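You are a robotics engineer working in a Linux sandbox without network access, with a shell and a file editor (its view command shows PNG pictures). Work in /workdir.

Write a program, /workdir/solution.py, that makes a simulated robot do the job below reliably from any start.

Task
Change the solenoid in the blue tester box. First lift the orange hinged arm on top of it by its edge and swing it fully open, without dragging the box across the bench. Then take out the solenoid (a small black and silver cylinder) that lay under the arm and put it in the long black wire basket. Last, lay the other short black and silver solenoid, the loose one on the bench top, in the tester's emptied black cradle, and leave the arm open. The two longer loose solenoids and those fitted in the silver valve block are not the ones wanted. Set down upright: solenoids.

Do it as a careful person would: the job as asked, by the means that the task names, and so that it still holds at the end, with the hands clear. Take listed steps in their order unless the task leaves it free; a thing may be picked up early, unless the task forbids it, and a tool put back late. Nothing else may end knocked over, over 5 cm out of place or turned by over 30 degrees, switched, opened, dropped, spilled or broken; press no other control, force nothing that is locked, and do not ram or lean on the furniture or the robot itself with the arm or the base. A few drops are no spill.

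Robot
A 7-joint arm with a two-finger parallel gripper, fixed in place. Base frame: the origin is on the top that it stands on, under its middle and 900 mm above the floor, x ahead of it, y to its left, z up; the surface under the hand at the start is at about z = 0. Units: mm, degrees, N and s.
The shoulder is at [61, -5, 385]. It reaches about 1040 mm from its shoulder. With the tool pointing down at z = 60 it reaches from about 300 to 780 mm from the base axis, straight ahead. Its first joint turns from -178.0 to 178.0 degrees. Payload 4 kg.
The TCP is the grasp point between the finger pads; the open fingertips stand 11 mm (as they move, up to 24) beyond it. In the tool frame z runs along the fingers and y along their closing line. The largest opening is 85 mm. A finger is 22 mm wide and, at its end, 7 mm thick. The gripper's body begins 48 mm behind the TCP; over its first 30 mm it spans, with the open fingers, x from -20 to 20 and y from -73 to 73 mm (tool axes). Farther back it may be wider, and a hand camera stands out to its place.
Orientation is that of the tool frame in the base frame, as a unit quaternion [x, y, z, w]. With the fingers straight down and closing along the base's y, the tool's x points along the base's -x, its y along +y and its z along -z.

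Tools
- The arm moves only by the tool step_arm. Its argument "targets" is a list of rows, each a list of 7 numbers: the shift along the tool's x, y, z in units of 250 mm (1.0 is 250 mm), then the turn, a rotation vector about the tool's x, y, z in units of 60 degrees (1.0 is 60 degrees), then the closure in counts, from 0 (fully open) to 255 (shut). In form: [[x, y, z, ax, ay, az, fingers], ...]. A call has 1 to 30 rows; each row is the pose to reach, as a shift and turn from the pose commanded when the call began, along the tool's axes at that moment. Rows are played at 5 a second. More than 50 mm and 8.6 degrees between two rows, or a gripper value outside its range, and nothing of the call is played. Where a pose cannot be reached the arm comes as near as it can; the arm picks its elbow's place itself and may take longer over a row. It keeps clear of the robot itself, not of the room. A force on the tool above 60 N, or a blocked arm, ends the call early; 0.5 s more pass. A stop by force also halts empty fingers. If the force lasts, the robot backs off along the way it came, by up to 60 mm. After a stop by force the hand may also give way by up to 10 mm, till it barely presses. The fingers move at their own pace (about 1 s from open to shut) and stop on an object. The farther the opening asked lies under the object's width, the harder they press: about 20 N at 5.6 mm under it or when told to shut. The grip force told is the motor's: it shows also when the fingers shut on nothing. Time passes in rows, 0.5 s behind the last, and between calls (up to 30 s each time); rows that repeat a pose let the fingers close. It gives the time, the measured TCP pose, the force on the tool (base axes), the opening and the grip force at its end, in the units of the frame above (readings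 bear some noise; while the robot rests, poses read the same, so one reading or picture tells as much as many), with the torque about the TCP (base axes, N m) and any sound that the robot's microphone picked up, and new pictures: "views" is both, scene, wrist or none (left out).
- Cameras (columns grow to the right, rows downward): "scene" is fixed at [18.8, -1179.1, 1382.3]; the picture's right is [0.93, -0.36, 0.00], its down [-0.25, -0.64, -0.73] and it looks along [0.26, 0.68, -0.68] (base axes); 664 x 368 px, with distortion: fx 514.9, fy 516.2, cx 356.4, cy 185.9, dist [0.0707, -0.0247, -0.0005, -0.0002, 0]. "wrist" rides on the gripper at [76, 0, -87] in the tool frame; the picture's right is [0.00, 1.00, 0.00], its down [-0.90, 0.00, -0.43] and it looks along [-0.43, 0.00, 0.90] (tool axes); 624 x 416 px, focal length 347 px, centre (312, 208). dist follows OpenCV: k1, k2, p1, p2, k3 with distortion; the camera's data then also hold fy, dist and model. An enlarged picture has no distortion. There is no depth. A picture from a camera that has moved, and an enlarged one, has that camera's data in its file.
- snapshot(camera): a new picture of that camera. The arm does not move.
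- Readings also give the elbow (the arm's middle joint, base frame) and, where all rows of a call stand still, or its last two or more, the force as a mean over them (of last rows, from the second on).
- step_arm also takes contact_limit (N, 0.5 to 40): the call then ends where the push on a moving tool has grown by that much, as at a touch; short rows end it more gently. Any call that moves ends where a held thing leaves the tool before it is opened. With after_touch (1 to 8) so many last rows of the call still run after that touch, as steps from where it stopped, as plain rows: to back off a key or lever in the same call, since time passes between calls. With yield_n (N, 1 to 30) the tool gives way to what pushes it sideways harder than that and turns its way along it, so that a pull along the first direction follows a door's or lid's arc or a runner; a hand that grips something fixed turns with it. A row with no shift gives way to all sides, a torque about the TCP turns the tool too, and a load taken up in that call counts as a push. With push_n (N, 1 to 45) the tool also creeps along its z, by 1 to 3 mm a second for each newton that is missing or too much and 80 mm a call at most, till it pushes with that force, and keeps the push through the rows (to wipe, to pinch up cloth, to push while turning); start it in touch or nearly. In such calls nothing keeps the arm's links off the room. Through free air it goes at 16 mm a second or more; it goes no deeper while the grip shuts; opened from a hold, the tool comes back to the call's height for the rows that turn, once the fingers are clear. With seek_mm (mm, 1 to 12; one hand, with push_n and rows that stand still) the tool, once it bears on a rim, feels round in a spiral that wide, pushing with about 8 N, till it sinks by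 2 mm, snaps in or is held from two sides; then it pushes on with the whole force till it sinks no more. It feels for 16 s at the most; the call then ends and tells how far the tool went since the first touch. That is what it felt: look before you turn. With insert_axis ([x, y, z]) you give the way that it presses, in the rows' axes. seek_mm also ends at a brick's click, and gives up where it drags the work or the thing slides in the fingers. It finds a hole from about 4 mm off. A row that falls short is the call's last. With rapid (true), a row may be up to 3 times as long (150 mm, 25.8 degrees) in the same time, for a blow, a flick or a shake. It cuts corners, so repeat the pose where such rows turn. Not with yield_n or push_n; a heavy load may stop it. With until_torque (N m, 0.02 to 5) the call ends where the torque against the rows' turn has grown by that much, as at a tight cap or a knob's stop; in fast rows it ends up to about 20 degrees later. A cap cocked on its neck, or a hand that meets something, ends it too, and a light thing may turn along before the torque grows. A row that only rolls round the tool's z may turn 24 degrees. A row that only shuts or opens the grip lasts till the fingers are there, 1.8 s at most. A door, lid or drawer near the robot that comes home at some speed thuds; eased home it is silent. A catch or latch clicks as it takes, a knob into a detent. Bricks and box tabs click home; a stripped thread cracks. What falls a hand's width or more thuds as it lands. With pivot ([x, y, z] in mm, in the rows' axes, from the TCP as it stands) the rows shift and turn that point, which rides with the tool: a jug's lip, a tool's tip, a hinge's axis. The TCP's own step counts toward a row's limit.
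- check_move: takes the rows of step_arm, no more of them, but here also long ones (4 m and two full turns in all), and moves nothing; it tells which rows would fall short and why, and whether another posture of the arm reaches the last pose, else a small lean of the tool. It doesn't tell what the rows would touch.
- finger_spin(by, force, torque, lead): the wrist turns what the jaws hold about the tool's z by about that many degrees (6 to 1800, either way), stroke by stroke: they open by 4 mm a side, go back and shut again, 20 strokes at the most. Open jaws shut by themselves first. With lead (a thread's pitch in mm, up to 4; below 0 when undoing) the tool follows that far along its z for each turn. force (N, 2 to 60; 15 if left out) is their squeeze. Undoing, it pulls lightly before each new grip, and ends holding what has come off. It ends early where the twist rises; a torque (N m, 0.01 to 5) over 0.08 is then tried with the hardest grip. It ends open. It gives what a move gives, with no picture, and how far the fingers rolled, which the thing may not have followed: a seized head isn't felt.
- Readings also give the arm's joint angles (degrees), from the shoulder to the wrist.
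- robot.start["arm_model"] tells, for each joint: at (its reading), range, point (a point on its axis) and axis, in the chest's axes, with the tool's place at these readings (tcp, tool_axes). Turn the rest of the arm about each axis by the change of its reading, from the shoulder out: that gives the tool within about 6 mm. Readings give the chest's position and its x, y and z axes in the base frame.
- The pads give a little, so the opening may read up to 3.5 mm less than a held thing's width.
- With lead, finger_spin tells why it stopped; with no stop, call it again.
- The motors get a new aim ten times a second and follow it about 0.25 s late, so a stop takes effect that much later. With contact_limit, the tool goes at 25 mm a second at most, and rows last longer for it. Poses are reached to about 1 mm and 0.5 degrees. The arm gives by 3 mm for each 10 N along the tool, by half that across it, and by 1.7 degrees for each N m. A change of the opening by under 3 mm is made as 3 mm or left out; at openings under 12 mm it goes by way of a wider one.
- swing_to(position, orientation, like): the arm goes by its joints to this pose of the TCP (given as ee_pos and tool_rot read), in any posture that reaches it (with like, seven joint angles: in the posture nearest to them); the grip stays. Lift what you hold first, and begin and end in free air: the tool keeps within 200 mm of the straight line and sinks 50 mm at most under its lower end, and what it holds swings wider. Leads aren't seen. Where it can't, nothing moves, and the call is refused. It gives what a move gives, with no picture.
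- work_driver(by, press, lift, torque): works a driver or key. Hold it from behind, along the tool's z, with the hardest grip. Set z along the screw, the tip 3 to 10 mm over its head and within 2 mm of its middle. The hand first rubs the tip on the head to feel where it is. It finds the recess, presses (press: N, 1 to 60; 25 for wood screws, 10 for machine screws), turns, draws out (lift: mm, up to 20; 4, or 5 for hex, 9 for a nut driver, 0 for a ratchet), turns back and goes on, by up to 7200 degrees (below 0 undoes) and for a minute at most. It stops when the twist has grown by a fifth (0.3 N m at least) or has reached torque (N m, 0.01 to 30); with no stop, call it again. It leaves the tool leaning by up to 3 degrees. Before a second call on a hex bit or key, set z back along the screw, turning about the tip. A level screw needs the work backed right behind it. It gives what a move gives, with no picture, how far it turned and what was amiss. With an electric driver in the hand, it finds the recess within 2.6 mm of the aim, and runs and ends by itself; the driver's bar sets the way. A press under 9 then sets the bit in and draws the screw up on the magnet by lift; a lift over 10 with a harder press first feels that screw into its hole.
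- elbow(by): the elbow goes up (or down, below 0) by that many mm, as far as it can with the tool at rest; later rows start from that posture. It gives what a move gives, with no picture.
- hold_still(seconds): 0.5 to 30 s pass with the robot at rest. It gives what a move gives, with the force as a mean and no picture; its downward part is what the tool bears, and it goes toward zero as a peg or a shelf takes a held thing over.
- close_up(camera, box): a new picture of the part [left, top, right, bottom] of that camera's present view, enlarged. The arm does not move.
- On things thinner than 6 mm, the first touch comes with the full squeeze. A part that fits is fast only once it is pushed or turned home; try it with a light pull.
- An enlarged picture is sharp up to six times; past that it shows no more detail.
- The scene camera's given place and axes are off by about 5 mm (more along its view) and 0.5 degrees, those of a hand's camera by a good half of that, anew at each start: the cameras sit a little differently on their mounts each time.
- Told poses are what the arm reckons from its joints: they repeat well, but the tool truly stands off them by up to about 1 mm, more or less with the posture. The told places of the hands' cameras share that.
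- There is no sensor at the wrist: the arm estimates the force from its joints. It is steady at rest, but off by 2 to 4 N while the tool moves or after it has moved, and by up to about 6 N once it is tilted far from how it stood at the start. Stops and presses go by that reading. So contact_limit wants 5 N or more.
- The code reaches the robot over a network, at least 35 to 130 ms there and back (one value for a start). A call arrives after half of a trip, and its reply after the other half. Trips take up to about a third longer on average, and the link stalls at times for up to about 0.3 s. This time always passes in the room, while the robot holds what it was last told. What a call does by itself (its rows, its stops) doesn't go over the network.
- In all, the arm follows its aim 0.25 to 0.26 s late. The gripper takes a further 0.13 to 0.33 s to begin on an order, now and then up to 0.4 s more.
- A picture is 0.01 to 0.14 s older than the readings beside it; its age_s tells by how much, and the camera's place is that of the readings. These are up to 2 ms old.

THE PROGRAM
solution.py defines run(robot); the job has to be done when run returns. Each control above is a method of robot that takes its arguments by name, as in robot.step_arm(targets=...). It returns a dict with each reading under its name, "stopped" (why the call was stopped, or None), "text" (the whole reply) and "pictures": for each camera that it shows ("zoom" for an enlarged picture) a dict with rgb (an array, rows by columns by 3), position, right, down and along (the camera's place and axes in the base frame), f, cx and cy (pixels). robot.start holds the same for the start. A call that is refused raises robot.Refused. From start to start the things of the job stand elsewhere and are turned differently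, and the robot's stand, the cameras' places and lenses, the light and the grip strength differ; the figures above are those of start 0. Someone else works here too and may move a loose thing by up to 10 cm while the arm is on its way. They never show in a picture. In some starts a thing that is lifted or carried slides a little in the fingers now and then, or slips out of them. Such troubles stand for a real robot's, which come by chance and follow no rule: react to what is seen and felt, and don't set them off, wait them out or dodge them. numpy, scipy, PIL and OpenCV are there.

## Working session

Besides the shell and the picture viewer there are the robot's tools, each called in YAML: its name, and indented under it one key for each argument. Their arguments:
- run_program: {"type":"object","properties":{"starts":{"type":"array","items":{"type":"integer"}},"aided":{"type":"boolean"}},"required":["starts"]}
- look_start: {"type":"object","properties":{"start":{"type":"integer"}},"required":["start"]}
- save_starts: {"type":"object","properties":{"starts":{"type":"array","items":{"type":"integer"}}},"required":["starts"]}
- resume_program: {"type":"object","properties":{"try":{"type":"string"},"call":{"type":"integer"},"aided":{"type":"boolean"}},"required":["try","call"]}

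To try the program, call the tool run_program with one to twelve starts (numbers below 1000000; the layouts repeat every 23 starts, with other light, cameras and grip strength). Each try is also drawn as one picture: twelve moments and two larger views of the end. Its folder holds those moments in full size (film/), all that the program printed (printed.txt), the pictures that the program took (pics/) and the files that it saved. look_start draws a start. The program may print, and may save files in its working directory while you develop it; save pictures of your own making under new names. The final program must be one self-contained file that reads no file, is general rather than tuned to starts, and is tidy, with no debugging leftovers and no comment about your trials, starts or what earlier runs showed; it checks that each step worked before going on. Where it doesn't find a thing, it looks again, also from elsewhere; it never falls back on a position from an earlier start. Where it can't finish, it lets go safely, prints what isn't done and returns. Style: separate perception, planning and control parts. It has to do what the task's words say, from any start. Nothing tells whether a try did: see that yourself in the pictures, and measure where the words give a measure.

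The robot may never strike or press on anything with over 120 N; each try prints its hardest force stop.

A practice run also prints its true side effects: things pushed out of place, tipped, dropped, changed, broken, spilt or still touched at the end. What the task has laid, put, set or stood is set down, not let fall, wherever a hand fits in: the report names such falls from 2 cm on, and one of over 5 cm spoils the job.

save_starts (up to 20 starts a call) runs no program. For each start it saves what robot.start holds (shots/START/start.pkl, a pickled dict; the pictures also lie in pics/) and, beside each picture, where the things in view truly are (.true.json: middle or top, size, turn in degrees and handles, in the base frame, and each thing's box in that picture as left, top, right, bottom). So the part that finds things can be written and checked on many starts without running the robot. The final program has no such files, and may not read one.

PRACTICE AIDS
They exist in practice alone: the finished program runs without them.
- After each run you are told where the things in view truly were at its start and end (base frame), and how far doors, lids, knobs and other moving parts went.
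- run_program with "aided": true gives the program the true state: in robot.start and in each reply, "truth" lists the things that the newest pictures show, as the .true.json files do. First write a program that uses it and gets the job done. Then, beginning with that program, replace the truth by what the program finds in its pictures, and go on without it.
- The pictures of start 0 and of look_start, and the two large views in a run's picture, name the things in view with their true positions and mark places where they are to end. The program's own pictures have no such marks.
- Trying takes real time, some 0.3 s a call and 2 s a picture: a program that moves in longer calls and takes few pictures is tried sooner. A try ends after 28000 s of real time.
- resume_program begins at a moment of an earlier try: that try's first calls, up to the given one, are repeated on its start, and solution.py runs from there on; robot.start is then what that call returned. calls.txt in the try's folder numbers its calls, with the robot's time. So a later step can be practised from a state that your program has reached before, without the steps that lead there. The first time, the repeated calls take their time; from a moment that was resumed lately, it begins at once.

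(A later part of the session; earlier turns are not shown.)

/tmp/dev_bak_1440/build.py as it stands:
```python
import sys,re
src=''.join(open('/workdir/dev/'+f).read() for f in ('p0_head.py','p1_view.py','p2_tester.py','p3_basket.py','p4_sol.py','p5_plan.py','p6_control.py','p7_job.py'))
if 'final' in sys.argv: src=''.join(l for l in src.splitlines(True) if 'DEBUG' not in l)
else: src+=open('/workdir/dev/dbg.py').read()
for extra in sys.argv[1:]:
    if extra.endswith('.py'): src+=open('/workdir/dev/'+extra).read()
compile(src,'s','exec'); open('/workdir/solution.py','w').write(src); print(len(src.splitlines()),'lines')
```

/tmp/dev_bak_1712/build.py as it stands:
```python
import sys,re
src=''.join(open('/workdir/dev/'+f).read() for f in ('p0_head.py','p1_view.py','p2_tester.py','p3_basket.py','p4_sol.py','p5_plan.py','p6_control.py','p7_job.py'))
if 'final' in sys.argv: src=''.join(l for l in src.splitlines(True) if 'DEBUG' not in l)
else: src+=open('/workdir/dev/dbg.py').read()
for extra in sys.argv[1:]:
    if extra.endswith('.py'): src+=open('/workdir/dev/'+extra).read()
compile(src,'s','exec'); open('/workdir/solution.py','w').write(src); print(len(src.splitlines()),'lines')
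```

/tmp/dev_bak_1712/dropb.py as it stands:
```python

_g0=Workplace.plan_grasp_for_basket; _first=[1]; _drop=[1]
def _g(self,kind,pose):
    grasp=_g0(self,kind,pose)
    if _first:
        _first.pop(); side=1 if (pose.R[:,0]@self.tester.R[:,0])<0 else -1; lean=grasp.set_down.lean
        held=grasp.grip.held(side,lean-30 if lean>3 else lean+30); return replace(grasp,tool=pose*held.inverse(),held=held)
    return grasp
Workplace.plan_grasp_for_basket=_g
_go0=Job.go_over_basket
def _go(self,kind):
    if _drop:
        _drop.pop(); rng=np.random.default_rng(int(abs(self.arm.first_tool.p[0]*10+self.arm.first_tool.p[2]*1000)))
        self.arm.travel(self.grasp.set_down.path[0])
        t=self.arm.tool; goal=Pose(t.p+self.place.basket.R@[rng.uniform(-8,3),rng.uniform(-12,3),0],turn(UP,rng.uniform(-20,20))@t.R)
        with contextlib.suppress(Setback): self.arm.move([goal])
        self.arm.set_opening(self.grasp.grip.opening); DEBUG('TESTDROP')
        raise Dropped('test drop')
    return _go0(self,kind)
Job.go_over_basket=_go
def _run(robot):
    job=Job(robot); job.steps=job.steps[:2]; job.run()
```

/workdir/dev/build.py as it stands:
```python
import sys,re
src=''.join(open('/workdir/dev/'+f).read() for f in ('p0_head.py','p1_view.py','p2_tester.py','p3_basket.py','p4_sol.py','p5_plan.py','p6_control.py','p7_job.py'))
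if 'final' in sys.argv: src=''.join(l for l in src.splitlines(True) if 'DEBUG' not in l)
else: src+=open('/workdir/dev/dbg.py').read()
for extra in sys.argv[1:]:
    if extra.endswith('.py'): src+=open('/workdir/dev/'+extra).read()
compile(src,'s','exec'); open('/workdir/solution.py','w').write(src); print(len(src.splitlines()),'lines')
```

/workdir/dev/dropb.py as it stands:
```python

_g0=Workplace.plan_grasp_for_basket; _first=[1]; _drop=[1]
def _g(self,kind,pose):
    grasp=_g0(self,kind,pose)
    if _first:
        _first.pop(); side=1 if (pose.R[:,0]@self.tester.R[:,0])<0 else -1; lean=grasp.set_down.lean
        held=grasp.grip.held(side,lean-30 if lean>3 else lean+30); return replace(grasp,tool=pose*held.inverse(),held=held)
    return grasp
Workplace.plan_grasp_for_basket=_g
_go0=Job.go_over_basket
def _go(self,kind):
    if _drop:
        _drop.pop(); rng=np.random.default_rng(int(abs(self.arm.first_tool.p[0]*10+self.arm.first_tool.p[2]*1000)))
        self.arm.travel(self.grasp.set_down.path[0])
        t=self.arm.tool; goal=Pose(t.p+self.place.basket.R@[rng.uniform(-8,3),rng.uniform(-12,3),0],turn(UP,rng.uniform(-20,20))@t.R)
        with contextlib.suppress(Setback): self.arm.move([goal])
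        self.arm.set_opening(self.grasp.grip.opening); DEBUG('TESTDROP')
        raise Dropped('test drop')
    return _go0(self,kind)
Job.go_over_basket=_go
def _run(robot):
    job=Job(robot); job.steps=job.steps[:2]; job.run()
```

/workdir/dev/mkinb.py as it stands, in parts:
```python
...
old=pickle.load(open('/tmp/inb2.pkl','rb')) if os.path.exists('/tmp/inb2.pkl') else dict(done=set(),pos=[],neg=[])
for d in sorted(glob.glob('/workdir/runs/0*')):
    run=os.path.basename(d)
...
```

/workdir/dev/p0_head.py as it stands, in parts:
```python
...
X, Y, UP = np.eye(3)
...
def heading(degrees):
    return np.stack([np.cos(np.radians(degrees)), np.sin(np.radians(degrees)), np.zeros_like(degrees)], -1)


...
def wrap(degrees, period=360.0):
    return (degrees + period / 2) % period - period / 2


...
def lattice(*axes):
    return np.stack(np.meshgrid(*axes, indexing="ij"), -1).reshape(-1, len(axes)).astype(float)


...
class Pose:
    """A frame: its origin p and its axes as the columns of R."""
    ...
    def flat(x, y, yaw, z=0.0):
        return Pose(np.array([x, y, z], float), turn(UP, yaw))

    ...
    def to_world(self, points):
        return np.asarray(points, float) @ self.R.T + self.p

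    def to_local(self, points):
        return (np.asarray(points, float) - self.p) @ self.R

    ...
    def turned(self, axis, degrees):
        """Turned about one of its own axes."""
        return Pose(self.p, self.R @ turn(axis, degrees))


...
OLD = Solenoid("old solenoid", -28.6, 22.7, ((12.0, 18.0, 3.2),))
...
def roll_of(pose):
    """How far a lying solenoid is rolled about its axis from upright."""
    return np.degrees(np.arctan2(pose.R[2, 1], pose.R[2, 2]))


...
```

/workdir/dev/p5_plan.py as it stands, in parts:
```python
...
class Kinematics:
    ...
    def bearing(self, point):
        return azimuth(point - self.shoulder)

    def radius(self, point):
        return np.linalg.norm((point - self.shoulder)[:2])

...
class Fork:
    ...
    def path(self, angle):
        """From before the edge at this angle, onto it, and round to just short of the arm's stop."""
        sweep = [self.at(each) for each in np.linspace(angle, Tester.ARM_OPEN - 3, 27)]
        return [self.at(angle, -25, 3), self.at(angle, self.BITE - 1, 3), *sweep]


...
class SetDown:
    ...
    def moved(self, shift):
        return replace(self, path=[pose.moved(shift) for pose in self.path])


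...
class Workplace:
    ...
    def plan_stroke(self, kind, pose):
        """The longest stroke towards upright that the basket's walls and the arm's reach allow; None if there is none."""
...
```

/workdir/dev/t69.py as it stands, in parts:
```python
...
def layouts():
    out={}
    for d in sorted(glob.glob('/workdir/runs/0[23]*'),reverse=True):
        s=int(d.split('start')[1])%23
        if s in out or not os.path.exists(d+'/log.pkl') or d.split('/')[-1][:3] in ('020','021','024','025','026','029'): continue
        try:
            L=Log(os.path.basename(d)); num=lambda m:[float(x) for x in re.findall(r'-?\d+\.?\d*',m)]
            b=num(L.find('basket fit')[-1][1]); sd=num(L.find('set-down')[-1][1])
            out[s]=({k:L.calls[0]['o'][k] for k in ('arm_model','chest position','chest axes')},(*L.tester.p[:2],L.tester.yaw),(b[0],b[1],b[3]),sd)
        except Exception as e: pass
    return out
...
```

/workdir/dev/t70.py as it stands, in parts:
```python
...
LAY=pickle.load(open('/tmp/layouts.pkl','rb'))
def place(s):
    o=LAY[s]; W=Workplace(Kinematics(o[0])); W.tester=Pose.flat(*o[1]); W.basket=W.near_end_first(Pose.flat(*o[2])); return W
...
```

View /workdir/m.png

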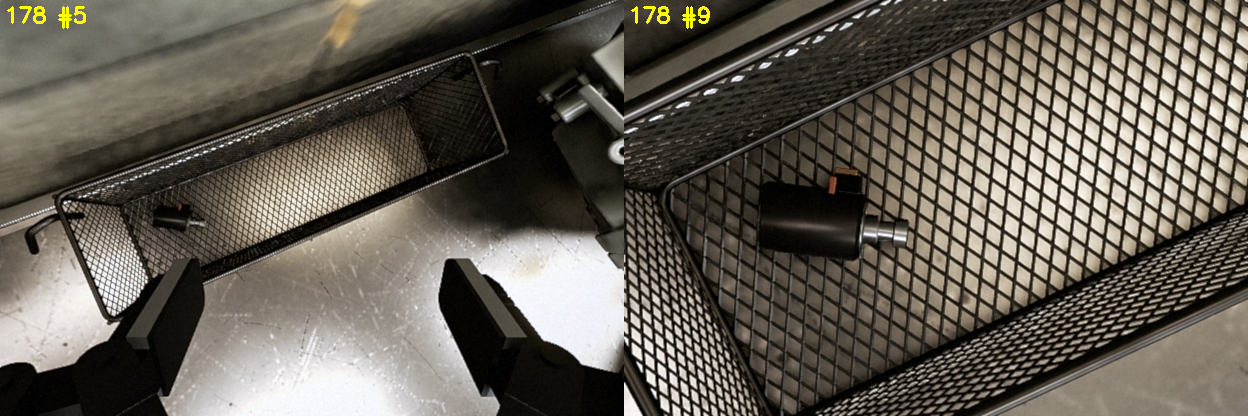

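```bash
cd /workdir/dev; sed -n 56,72p ../runs/042_start183/calls.txt | cut -c1-60 | tr '\n' ';'; echo; sed -n 56,84p ../runs/042_start176/calls.txt | cut -c1-60| tr '\n' ';'; ls ../shots | grep -E '^(176|183|178|184)$'; echo 042 183 > which.txt
```

```text
56 110.1 s close_up;57 111.6 s close_up;58 113.5 s close_up;59 115.1 s close_up;60 116.8 s close_up;61 118.4 s close_up;62 119.9 s close_up;63 121.6 s close_up;64 127.9 s step_arm;65 129.5 s step_arm;66 130.6 s step_arm;67 130.7 s snapshot;68 130.8 s close_up;69 132.3 s close_up;70 133.8 s close_up;71 135.3 s close_up;72 136.9 s snapshot;
56 104.2 s close_up;57 105.7 s snapshot;58 105.8 s close_up;59 107.5 s close_up;60 109.2 s close_up;61 110.8 s close_up;62 112.6 s close_up;63 114.1 s close_up;64 115.7 s close_up;65 117.1 s close_up;66 118.8 s close_up;67 120.4 s close_up;68 121.9 s close_up;69 123.6 s close_up;70 125.3 s close_up;71 131.8 s step_arm;72 132.8 s step_arm;73 132.8 s snapshot;74 132.9 s close_up;75 134.2 s close_up;76 135.7 s close_up;77 141.9 s step_arm;78 144.5 s step_arm;79 144.5 s close_up;80 145.9 s snapshot;81 146.0 s close_up;82 152.2 s step_arm;83 154.1 s step_arm;84 155.1 s step_arm;176
178
183
184
```

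resume_program:
  try: "042_start183"
  call: 63
  aided: true

```text
start 183: the program ran to its end; ended at 138 s after 9 calls; force stops 0; side effects: none; picture: runs/047_start183/film.png
truly, at the start (base frame, mm): probe arm middle [370.0, 474.0, 115.0], turned to 0.1 degrees (shut -9.0, open 106.0); spare solenoid middle [378.0, 450.0, 94.0], turned 0.0 degrees; mesh basket top [779.0, 474.0, 5.0], turned -171.0 degrees; lock-up solenoid middle [367.0, 100.0, 16.0], turned -127.0 degrees; tester cradle top [370.0, 450.0, 79.0], turned 0.0 degrees; solenoid tester middle [370.0, 450.0, 60.0], turned 0.0 degrees; bath lid middle [-10.0, 500.0, 205.0], turned 0.0 degrees; ultrasonic bath plug middle [50.0, 743.0, 270.0], turned 0.0 degrees; ultrasonic bath middle [-10.0, 500.0, 93.0], turned 0.0 degrees; solenoid tester plug middle [330.0, 743.0, 200.0], turned 0.0 degrees; funnel middle [210.0, 230.0, 63.0], turned 0.0 degrees
truly, at the end (base frame, mm): probe arm middle [370.0, 528.0, 152.0], turned to 106.0 degrees (shut -9.0, open 106.0); spare solenoid middle [646.0, 440.0, 15.0], turned -3.0 degrees; mesh basket top [779.0, 474.0, 5.0], turned -171.0 degrees; lock-up solenoid middle [367.0, 100.0, 16.0], turned -127.0 degrees; tester cradle top [370.0, 450.0, 79.0], turned 0.0 degrees; solenoid tester middle [370.0, 450.0, 60.0], turned 0.0 degrees; mesh basket middle [779.0, 474.0, 72.0], turned -171.0 degrees; valve body bolt middle [763.0, 339.0, 4.0], turned -140.0 degrees; valve body bolt middle [769.0, 325.0, 4.0], turned -137.0 degrees; valve body bolt middle [781.0, 308.0, 4.0], turned -111.0 degrees; valve body bolt middle [790.0, 301.0, 4.0], turned -139.0 degrees; spacer sleeve middle [773.0, 259.0, 4.0], turned 0.0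 degrees; steel parts dish middle [480.0, 240.0, 21.0], turned 0.0 degrees; ring pliers middle [878.0, 194.0, 6.0], turned 0.0 degrees; pliers handle middle [926.0, 181.0, 6.0], turned to -0.0 degrees (shut 0.0, open 24.0)
truly, parts that move: probe arm turns from -9 (shut) to 106 (open) degrees: 0.1 at the start, 0.1 to 106 on the way, 106 at the end; pliers handle turns from 0 (shut) to 24 (open) degrees: -0 at the start, -0 to -0 on the way, -0 at the end
Not done: turn the old solenoid upright (it lies in the basket where the hand cannot take it).
```

```bash
cd /workdir/dev; export OMP_NUM_THREADS=1 OPENBLAS_NUM_THREADS=1; cat ../runs/047_start183/debug.txt; python lg.py 2 1 047_start183:5,8
```

```text
   truth spare [646.0 440.0 15.0] -3.00 tilt 108 [-1.0 31.0]
   truth lock- [367.0 100.0 16.0] -127.0 tilt 0 [0.0 31.0]
tester [369.3 449.9] -0.17 [-0.7 0.2 -2.8 -0.1 -0.2 -0.0] 0.04
  #3 t=None snapshot scene
  #5 t=None snapshot wrist
basket fit [778.3 473.7 0.0] -171.6 1.31 1.23
  #8 t=None close_up wrist
fit wrist old 35 [648.3 442.5 16.8] -2.86 3.29 99.3 36.7
  stroke 0.00 0 1 [0.1 8.8 23.6 -20.0 2.6] 115.3
  stroke 0.00 0 -1 [1.7 5.5 18.7 -17.3 4.4] 101.5
  stroke 0.00 60 1 [-1.0 -5.9 9.2 -7.8 7.6] 29.5
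  stroke 0.00 60 -1 [-0.8 -4.5 10.9 -12.1 7.3] 29.6
  stroke 0.00 85.0 1 [-1.3 -7.6 9.5 -12.5 7.1] 9.08
  stroke 0.00 85.0 -1 [-1.0 -8.1 8.8 -12.3 5.9] 14.8
  stroke 30.0 0 1 [0.2 6.8 17.0 -22.2 8.0] 114.3
  stroke 30.0 0 -1 [-5.1 8.3 16.1 -14.4 1.7] 115.7
  stroke 30.0 60 1 [-1.0 -3.3 11.9 -12.3 10.5] 25.9
  stroke 30.0 60 -1 [-0.2 -3.1 12.4 -12.4 10.5] 12.9
  stroke 30.0 85.0 1 [-1.0 -8.2 7.2 -12.6 10.6] 19.8
  stroke 30.0 85.0 -1 [-1.1 -5.6 11.8 -12.6 8.6] 7.97
  stroke 60.0 0 1 [2.8 8.3 20.7 -22.6 7.4] 109.7
  stroke 60.0 0 -1 [2.8 8.3 20.7 -22.6 7.4] 109.7
  stroke 60.0 60 1 [-0.5 -1.3 13.6 -12.5 9.8] 20.3
  stroke 60.0 60 -1 [-0.8 -1.3 14.7 -12.4 13.3] 7.19
  stroke 60.0 85.0 1 [-1.1 -4.5 11.0 -12.4 5.6] 17.9
  stroke 60.0 85.0 -1 [-1.0 -4.9 10.0 -12.8 6.6] 4.02
grasp inf None None
```

View /workdir/m.png

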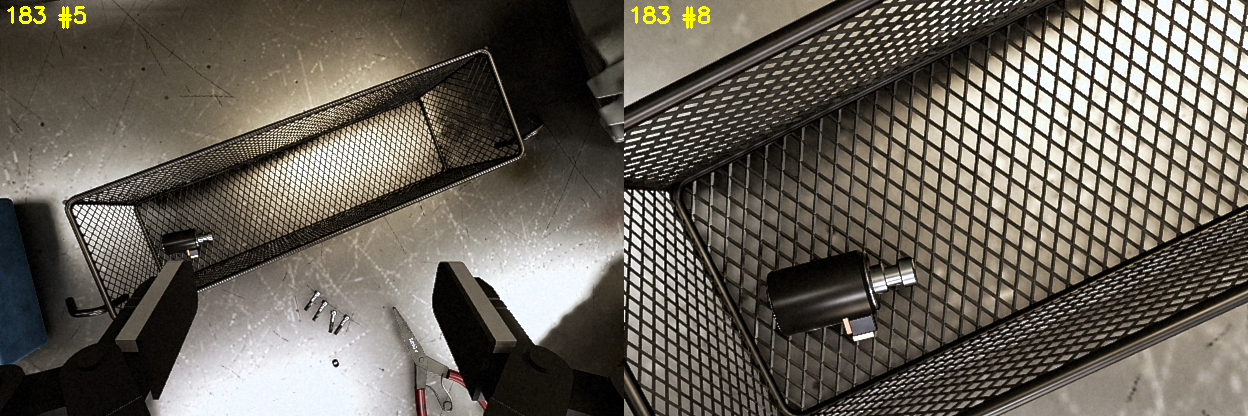

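```bash
cd /workdir/dev; export OMP_NUM_THREADS=1 OPENBLAS_NUM_THREADS=1; cat > t84.py <<'E'
from lg import *
import os,re
for d in sorted(glob.glob('/workdir/runs/0*')):
    run=os.path.basename(d)
    if not os.path.exists(d+'/debug.txt') or int(run[:3])<14: continue
    lines=open(d+'/debug.txt').read().split('\n'); B=None; T=None; held=None
    nums=lambda s:list(map(float,re.findall(r'-?\d+\.?\d*',s)))
    for i,l in enumerate(lines):
        if l.startswith('basket fit'): p=nums(l); B=Pose.flat(p[0],p[1],p[3])
        if l.startswith('tester ['): p=nums(l); T=Pose.flat(*p[:3])
        if l.startswith('fit wrist') or l.startswith('fit scene'): held=l.split()[2]
        if l.startswith('stop') and 'left' in l and B is not None and held=='old':
            p=nums(l[l.index('['):])[:3]
            if B.to_local(T.p)[0]>0: B=B.turned(UP,180)
            after=[x for x in lines[max(i-2,0):i+40] if 'truth spare' in x]
            k=[j for j in range(i,len(lines)) if 'SETBACK' in lines[j]]
            nxt=[x for x in lines[i:] if 'truth spare' in x][:1] or after[-1:]
            q=nums(nxt[0]) if nxt else None
            print(run,'tool',B.to_local(p),'from tester',np.linalg.norm((p-T.p)[:2]).round(),'landed',B.to_local(q[:3]) if q else '', q[4] if q else '')
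E
python t84.py; grep -h "^stop" ../runs/038*/debug.txt | head -5
```

```text
015_start10 tool [-369.1 -176.   153.7] from tester 8.0 landed [-380.2 -174.6  144. ] 0.0
015_start7 tool [-386.    24.7  158.9] from tester 7.0 landed [-399.2   29.9  144. ] 0.0
017_start10 tool [-349.2 -160.9  249.1] from tester 33.0 landed [-449.5 -183.8   91. ] 173.0
017_start10 tool [-447.  -190.2  158.1] from tester 71.0 landed [-446.7 -183.5   91. ] 173.0
017_start10 tool [-377.7 -180.5  155.9] from tester 2.0 landed [-374.  -178.8  140. ] 102.0
017_start10 tool [-120.2  -14.3  200.2] from tester 305.0 landed [-111.5  -32.5   20. ] 30.0
022_start116 tool [-297.1 -227.7  179.1] from tester 11.0 landed  
022_start122 tool [-79.4 -19.7 141.9] from tester 316.0 landed  
022_start122 tool [-52.2 -21.5  98.2] from tester 343.0 landed  
022_start130 tool [-309.  -240.9  173.9] from tester 12.0 landed  
022_start130 tool [-315.8 -241.1  178.4] from tester 6.0 landed  
023_start133 tool [-421.1 -111.6  169.6] from tester 14.0 landed  
023_start133 tool [-430.1 -108.2  172.7] from tester 6.0 landed  
023_start133 tool [-89.8   0.3 152.2] from tester 356.0 landed  
023_start134 tool [-214.8 -301.1  165.8] from tester 16.0 landed  
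023_start137 tool [-397.4   28.6  178.5] from tester 14.0 landed  
023_start139 tool [-276.5 -205.   249.8] from tester 37.0 landed  
023_start139 tool [-335.7 -243.   155. ] from tester 33.0 landed  
025_start12 tool [-508.3 -330.6  216.6] from tester 223.0 landed [-511.6 -344.5   65. ] 30.0
025_start12 tool [-514.8 -343.3  176. ] from tester 237.0 landed [-497.4 -311.1   62. ] 90.0
025_start9 tool [-407.6  -49.4  178.3] from tester 14.0 landed [-414.1  -22.8  151. ] 132.0
026_start7 tool [-624.7  106.3  236.1] from tester 244.0 landed  
026_start7 tool [-623.8  111.9  225.7] from tester 245.0 landed  
026_start9 tool [-408.2  -51.2  169.6] from tester 14.0 landed [-399.6  -39.1  144. ] 60.0
027_start145 tool [-100.5  -22.1  205.5] from tester 298.0 landed  
027_start149 tool [-267.3 -274.2  172.6] from tester 13.0 landed  
028_start10 tool [-367.7 -187.2  154.9] from tester 12.0 landed [-379.6 -175.5  144. ] 31.0
028_start10 tool [-376.5 -179.6  153.9] from tester 0.0 landed [-380.7 -178.5  145. ] 1.0
028_start10 tool [-90.1 -22.6 125.9] from tester 327.0 landed [-93.1 -20.6  19. ] 0.0
028_start12 tool [-104.   -22.7  177.8] from tester 292.0 landed [-128.9    5.7   15. ] 108.0
028_start12 tool [-106.8  -18.3  104.1] from tester 291.0 landed [-128.9    5.7   15. ] 108.0
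030_start155 tool [-102.6    6.6  240.6] from tester 402.0 landed  
030_start158 tool [-339.3 -145.7  156.2] from tester 8.0 landed  
030_start158 tool [-86.2 -23.4 116.7] from tester 289.0 landed  
030_start160 tool [-397.7   30.4  177.6] from tester 14.0 landed  
030_start160 tool [-391.    37.5  225.4] from tester 17.0 landed  
030_start160 tool [-117.7    8.6  203.2] from tester 291.0 landed  
038_start1084 tool [-112.4    2.4  229.4] from tester 326.0 landed [-98.9   4.8  19. ] 30.0
039_start16 tool [-421.3 -209.8  171.9] from tester 14.0 landed [-420.1 -224.5  143. ] 45.0
039_start3 tool [-202.7  -12.8  238.9] from tester 231.0 landed [-125.  -171.9   12. ] 90.0
039_start3 tool [-422.6  -94.1  167.3] from tester 9.0 landed [-419.   -82.2  144. ] 30.0
039_start3 tool [-423.   -95.4  175.2] from tester 10.0 landed [-408.5  -84.1  142. ] 60.0
040_start22 tool [-95.9   1.4 249.6] from tester 312.0 landed [-107.   -20.7   15. ] 108.0
040_start22 tool [-107.6   -1.5   96.6] from tester 300.0 landed [-107.   -20.7   15. ] 108.0
stop stopped in row 7: the force on the tool changed by as much a [506.6 53.2 104.4] [0.7 0.6 0.7]
stop stopped in row 13: the held thing left the tool; the command [343.5 -171.1 249.5] [1.9 -0.5 0.3]
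stop stopped in row 7: the held thing left the tool; the commande [858.2 4.0 229.4] [-1.2 -1.4 0.9]
stop stopped in row 5: the held thing left the tool; the commande [376.8 -201.3 249.9] [-0.2 -2.0 -0.4]
stop stopped in row 6: the held thing left the tool; the commande [358.7 -223.0 146.6] [-1.4 -1.2 0.9]
```

```bash
cd /workdir/dev; export OMP_NUM_THREADS=1 OPENBLAS_NUM_THREADS=1; cat > t85.py <<'E'
from t70 import *
import os,re
for d in sorted(glob.glob('/workdir/runs/0*')):
    run=os.path.basename(d)
    if not os.path.exists(d+'/debug.txt') or int(run[:3])<14: continue
    lines=open(d+'/debug.txt').read().split('\n'); s=int(run.split('start')[1].split('_')[0])%23; B=place(s).basket
    nums=lambda s:list(map(float,re.findall(r'-?\d+\.?\d*',s)))
    for i,l in enumerate(lines):
        if l.startswith('TESTDROP'):
            nxt=[x for x in lines[i:] if 'truth spare' in x][:1]; prev=[x for x in lines[:i] if 'truth spare' in x][-1:]
            q=nums((nxt if nums(prev[0])[2]>45 else prev)[0]); print(run,'set-down',np.round(LAY[s][3][1:4]),'landed',B.to_local(q[:3]),round(wrap(q[3]-B.yaw)),q[4])
for s in range(23):
    W=place(s); print(s,'dist',round(W.arm.radius(W.basket.p)),'angle',round(W.arm.bearing(W.basket.p)-W.basket.yaw),'tester',W.basket.to_local(W.tester.p)[:2],round(wrap(W.tester.yaw-W.basket.yaw)),np.round(LAY[s][3]))
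E
python t85.py; cat t80.py
```

```text
025_start12 set-down [-90. -16.  -5.] landed [-418.7 -245.   136. ] 105 109.0
025_start12 set-down [-90. -16.  -5.] landed [-509.7 -338.8   11. ] -37 108.0
025_start12 set-down [-90. -16.  -5.] landed [-99.8 -13.6  19. ] -179 0.0
025_start12 set-down [-90. -16.  -5.] landed [-99.8 -13.6  19. ] -179 0.0
025_start12 set-down [-90. -16.  -5.] landed [-99.8 -13.6  19. ] -179 0.0
025_start13 set-down [-94.   9.  -4.] landed [-97.4   2.9  19. ] -2 0.0
025_start13 set-down [-94.   9.  -4.] landed [-97.4   2.9  19. ] -2 0.0
025_start13 set-down [-94.   9.  -4.] landed [-97.4   2.9  19. ] -2 0.0
from t70 import *
C=pickle.load(open('/tmp/inb.pkl','rb'))
def real():
    out=[]
    for run,n,p,b,t in C:
        l=Pose(*b).inverse()*Pose(*p)
        if abs(roll_of(l))>14: out.append((run,n,l.to_world(OLD.middle).round(),round(l.yaw),round(roll_of(l)),round(pitch_of(l))))
    return out
def stroke_search(W,pose,opening,side,finger,angle,kind=OLD,rounds=14,n=90,lean0=0):
    """pose in basket frame"""
    level=Pose.flat(*pose.p[:2],pose.yaw,Basket.FLOOR+12); travel=np.radians(angle)*12   # can's travel along its y
    gap,tip=opening/2,Hand.fingertip(opening)
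    ys=np.linspace(-7,7,5) if opening==0 else finger*np.linspace(gap,gap+7,3)
    face=lattice(np.linspace(-11,11,9),ys,[tip]); centre=face.mean(0)
    boxes=Hand.boxes(opening)[8:]; fingers=np.vstack([corners(b) for b in Hand.fingers(opening)])
    def judge(rows):
        R=Rotation.from_euler('ZYX',rows[:,:3],degrees=True).as_matrix()@pointing_down(90*side)
        pts=(face-centre)@R.transpose(0,2,1)@level.R+np.c_[rows[:,3:5],np.zeros(len(rows))][:,None]
        ex=[];off=[];P=[]
        for s in (-.5,.5):
            y=pts[...,1]+s*travel
            rise=np.where((pts[...,0]>kind.back+1)&(np.abs(y)<12),np.sqrt(np.maximum(144-y*y,0))-pts[...,2],-9)
            k=rise.argmax(1); i=np.arange(len(rows)); off.append(np.abs(y[i,k]))
            c=level.to_world(np.c_[rows[:,3],rows[:,4]+travel*(.5+2*s),rise[i,k]-0.5]); p=c-R@centre; P.append(p)
            wall=(np.abs((fingers@R.transpose(0,2,1)+p[:,None])[...,:2])-(Basket.HALF_LENGTH-2.5,Basket.HALF_WIDTH-2.5)).max((1,2))
            low=Basket.FLOOR+2-((fingers@R.transpose(0,2,1))[...,2].min(1)+p[:,2])
            ex+=[lift_over_rim(p,R,boxes,1.5)*.5,wall,W.overreach(p,R),low,np.where(rise[i,k]<0,9,off[-1]-7)]
        ex+=[pts[...,0].max(1)+7.5, kind.back+3-rows[:,3]-8, np.abs(rows[:,1:3]).max(1)-30]
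        return np.array(ex),P,R
    row,v=evolve(lambda r:-np.maximum(judge(r)[0]+.3,0).sum(0),(0,0,lean0,-16,0),(8,8,10,4,4),rounds,n)
    e=judge(row[None])[0][:,0]; return -e.max(),row,e
def best(W,l,angle):
    res=[]
    for opening in (0,60,85):
        for side in (1,-1):
            finger=1 if (pointing_down(90*side)@Y)[0]<0 else -1
            v,row,ex=stroke_search(W,l,opening,side,finger,angle)
            res.append((v,opening,side,row,ex))
            if v>0: return res[-1]
    return max(res,key=lambda r:r[0])
def case(s,seed):
    W=place(s); r=np.random.default_rng(seed+100*s)
    while True:
        x=r.choice([r.normal(-125,15),r.uniform(-150,-30)]); y=r.normal(0,18); yaw=r.normal(0,25)+180*(r.random()<0.2)
        roll=r.choice([30,30,60,90,110,110])*r.choice([-1,1])
        l=Pose.flat(x,y,yaw,16.5).moved(3*heading(yaw)).turned(X,roll)
        pts=l.to_world([[OLD.back,0,0],[OLD.FRONT,0,0],[OLD.tip,0,0],[0,0,19]])
        if (np.abs(pts[:,1])+[12,12,5,2]<47).all() and (np.abs(pts[:,0])+5<179).all(): return W,l,(x,y,yaw,roll)
def one(a):
    W,l,c=case(*a); angle=np.clip(c[3],-30,30); out=[]
    for pull in (0,45,100):
        W.basket=place(a[0]).basket; W.basket=W.basket.moved(-pull*W.basket.R[:,0])
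        b=best(W,l,angle); out.append(b[0])
        if pull==0: b0=b
        if b[0]>0: out+=[b[0]]*(3-len(out)); break
    return (a[0],*c,*out,b0[1],b0[4].argmax())
if __name__=='__main__':
    pass
    t=time.time()
    with mp.Pool(2) as P: R=np.array(P.map(one,[(s,k) for s in range(23) for k in range(4)]))
    print(time.time()-t,(R[:,5:8]>-0.5).mean(0))
    for r in R:
        if r[5]<-.5: print(np.round(r[:9]),'rim wall reach low off'.split()[int(r[9])%5] if r[9]<10 else r[9])
    print(np.unique(R[R[:,5]>-.5,8],return_counts=True))Traceback (most recent call last):
  File "/workdir/dev/t85.py", line 11, in <module>
    q=nums((nxt if nums(prev[0])[2]>45 else prev)[0]); print(run,'set-down',np.round(LAY[s][3][1:4]),'landed',B.to_local(q[:3]),round(wrap(q[3]-B.yaw)),q[4])
           ~~~~~~~~~~~~~~~~~~~~~~~~~~~~~~~~~~~~~~^^^
IndexError: list index out of range
```

```bash
cd /workdir/dev; export OMP_NUM_THREADS=1 OPENBLAS_NUM_THREADS=1; sed -i 's/int(run\[:3\])<14/int(run[:3])<39/; s/            q=nums((nxt if/            if nxt: q=nums((nxt if/' t85.py; python t85.py
```

```text
0 dist 742 angle 5 tester [-385.   176.7] -38 [ 51. -62. -28.  -0.   0.  -8.   4.   5.]
1 dist 810 angle 51 tester [-308.  -224.5] 12 [  10. -106.   -1.   -0.   -0.    4.    0.    0.]
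2 dist 865 angle 32 tester [-408.2 -143.8] -7 [ 10. -95.  23.  -9.  -1.  17.   0.   2.]
3 dist 890 angle 28 tester [-421.8  -86.6] -14 [ 10. -80.  12.  -1. -14.  10.   0.   6.]
4 dist 862 angle 23 tester [-371.6  -28.7] -14 [ 10. -99.  16.  -0.  -4.  12.   0.   2.]
5 dist 816 angle 46 tester [-422.5 -185. ] -2 [  10. -108.   -0.   -0.   -0.    4.    0.    0.]
6 dist 880 angle 62 tester [-308.  -301.8] 30 [ 10. -92.  25.  -1.  -2.  24.   5.   9.]
7 dist 836 angle 18 tester [-394.1   27.7] -20 [ 51. -78. -24.  -2. -10.  -6.   1.   6.]
8 dist 914 angle 39 tester [-431.7 -220.3] 1 [ 10. -66.  24.  -6. -23.  16.   0.  10.]
9 dist 858 angle 26 tester [-416.1  -38.1] -11 [ 10. -58. -25.   2. -17.  -6.   0.  21.]
10 dist 797 angle 44 tester [-376.4 -179.6] 6 [ 51. -87. -21.   1.   0.  -2.   4.   4.]
11 dist 824 angle 57 tester [-280. -270.] 16 [ 10. -86.   3.   0.  -0.  11.   0.   1.]
12 dist 791 angle 47 tester [-359.2 -164. ] 14 [ 51. -90. -16.  -5.  -2.  -2.   3.   4.]
13 dist 873 angle 19 tester [-418.5  -18.7] -15 [ 10. -94.   9.  -4.  -8.   8.   0.   3.]
14 dist 821 angle 68 tester [-249.7 -313.3] 30 [ 10. -91.   9.   1.  -0.  13.   0.   1.]
15 dist 823 angle 53 tester [-318.8 -239.9] 15 [  10. -108.    7.   -0.    0.    9.    0.    1.]
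16 dist 838 angle 44 tester [-432.  -218.6] 1 [  10. -109.   10.   -0.    0.   11.    0.    1.]
17 dist 917 angle 39 tester [-435.4 -218.9] 1 [ 10. -69.  15.  -4. -20.  16.   1.  10.]
18 dist 911 angle 25 tester [-434.4  -95.3] -11 [ 10. -74.  17.  -0. -18.  11.   0.   7.]
19 dist 817 angle 76 tester [-225.5 -301.3] 38 [ 10. -27.  17.   5.   0.  18.   0.   2.]
20 dist 776 angle 46 tester [-347.  -148.4] 13 [ 51. -88. -23.   3.   0.  -6.   2.   3.]
21 dist 813 angle 40 tester [-284.7 -173. ] -2 [ 51. -92. -12.  -1.  -3.  -0.   4.   6.]
22 dist 863 angle 25 tester [-408.6   38.8] -8 [ 10. -97.  10.  -4.  -4.  11.   0.   2.]
```

```bash
cd /workdir/dev; export OMP_NUM_THREADS=1 OPENBLAS_NUM_THREADS=1; cat > t86.py <<'E'
from t70 import *
def case(s,seed):
    W=place(s); sd=LAY[s][3]; r=np.random.default_rng(seed+100*s)
    while True:
        x=sd[1]-20+r.normal(0,20)+(r.random()<0.15)*r.uniform(20,90); y=sd[2]*.5+r.normal(-5,18); yaw=r.normal(0,22)+180*(r.random()<0.3)
        roll=r.choice([30,30,60,90,105,105])*r.choice([-1,1])
        l=Pose.flat(x,y,yaw,16.5).moved(3*heading(yaw)).turned(X,roll)
        pts=l.to_world([[OLD.back,0,0],[OLD.FRONT,0,0],[OLD.tip,0,0],[0,0,19]])
        if (np.abs(pts[:,1])+[12,12,5,2]<47).all() and (np.abs(pts[:,0])+5<179).all(): return W,l,(x,y,yaw,roll)
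def room(l):
    roll=roll_of(l); level=Pose.flat(*l.p[:2],l.yaw,16.5); d=np.radians(roll)*12
    return -(np.abs(level.to_world(lattice((OLD.back,OLD.FRONT),d+np.sign(roll)*np.array([12.]),[0]))[:,:2])-(178,46)).max()
def loop(W,l):
    for _ in range(4):
        s=W.plan_stroke(OLD,W.basket*l)
        if s is None: return False
        d=W.basket.R.T@(s.end.p-s.start.p)*[1,1,0]/2; roll=roll_of(l); l=l.moved(d).turned(X,-np.sign(roll)*np.degrees(np.linalg.norm(d)/12))
        if abs(roll_of(l))<14: return True
    return False
def one(a):
    W,l,c=case(*a); out=[]; B=W.basket
    if room(l)<-3: return (a[0],*c,room(l),0,0,0)
    for pull in (0,45,110):
        W.basket=B.moved(-pull*B.R[:,0]); out.append(loop(W,l))
        if out[-1]: out+=[True]*(3-len(out)); break
    return (a[0],*c,room(l),*out)
if __name__=='__main__':
    t=time.time()
    with mp.Pool(2) as P: R=np.array(P.map(one,[(s,k) for s in range(23) for k in range(4)],1))
    print(time.time()-t,R[:,6:].mean(0),(R[:,5]<-3).mean())
    for r in R:
        if not r[6]: print(np.round(r))
E
timeout 560 python t86.py
```

```text
131.2357075214386 [0.7 0.8 0.8] 0.10869565217391304
[  0. -41. -29. -10. -90. -15.   0.   0.   0.]
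[   1. -149.    4.  -21.   60.   10.    0.    0.    1.]
[   1. -141.    8.   -7.  105.    1.    0.    0.    1.]
[   5. -136.   16.  -37.  -60.    7.    0.    1.    1.]
[   6.  -43.    6.  -36. -105.   19.    0.    0.    1.]
[  6. -29.  15.  -1.  90.  -0.   0.   0.   0.]
[   6. -104.   24.    5.   60.   -4.    0.    0.    0.]
[   6. -131.    4.   -1.   30.   21.    0.    0.    1.]
[  8. -15.  27.  14.  60.  -8.   0.   0.   0.]
[  8. -70.  13. 147. -90.   2.   0.   0.   1.]
[  8. -92.  -6. 186. -30.  31.   0.   1.   1.]
[ 11. -17. -17. 156.  60.  -3.   0.   0.   0.]
[  13. -117.   17.  215.  -90.  -11.    0.    0.    0.]
[  14. -117.  -19.  176.   30.    7.    0.    0.    0.]
[  14. -141.  -19.   36.   30.    6.    0.    0.    0.]
[ 15. -65.  16.   1. 105.  -5.   0.   0.   0.]
[  17.  -69.   10.  -18. -105.   21.    0.    1.    1.]
[ 17. -80. -12. 195. -30.  34.   0.   1.   1.]
[ 17. -76. -17. 195. -60.  32.   0.   1.   1.]
[ 17. -99. -12.   2. 105.  24.   0.   1.   1.]
[  18.  -66.   16.  172. -105.   -5.    0.    0.    0.]
[ 19. -76.  13. -21. 105.  -8.   0.   0.   0.]
[ 19. -71. -14. -12.  30.  37.   0.   0.   0.]
[  20. -114.   17.  210.  -60.   -5.    0.    0.    0.]
[ 21. -92. -30.   7. -30.  -6.   0.   0.   0.]
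```

```bash
cd /workdir/dev; python build.py dropb.py
```

```text
2305 lines
```

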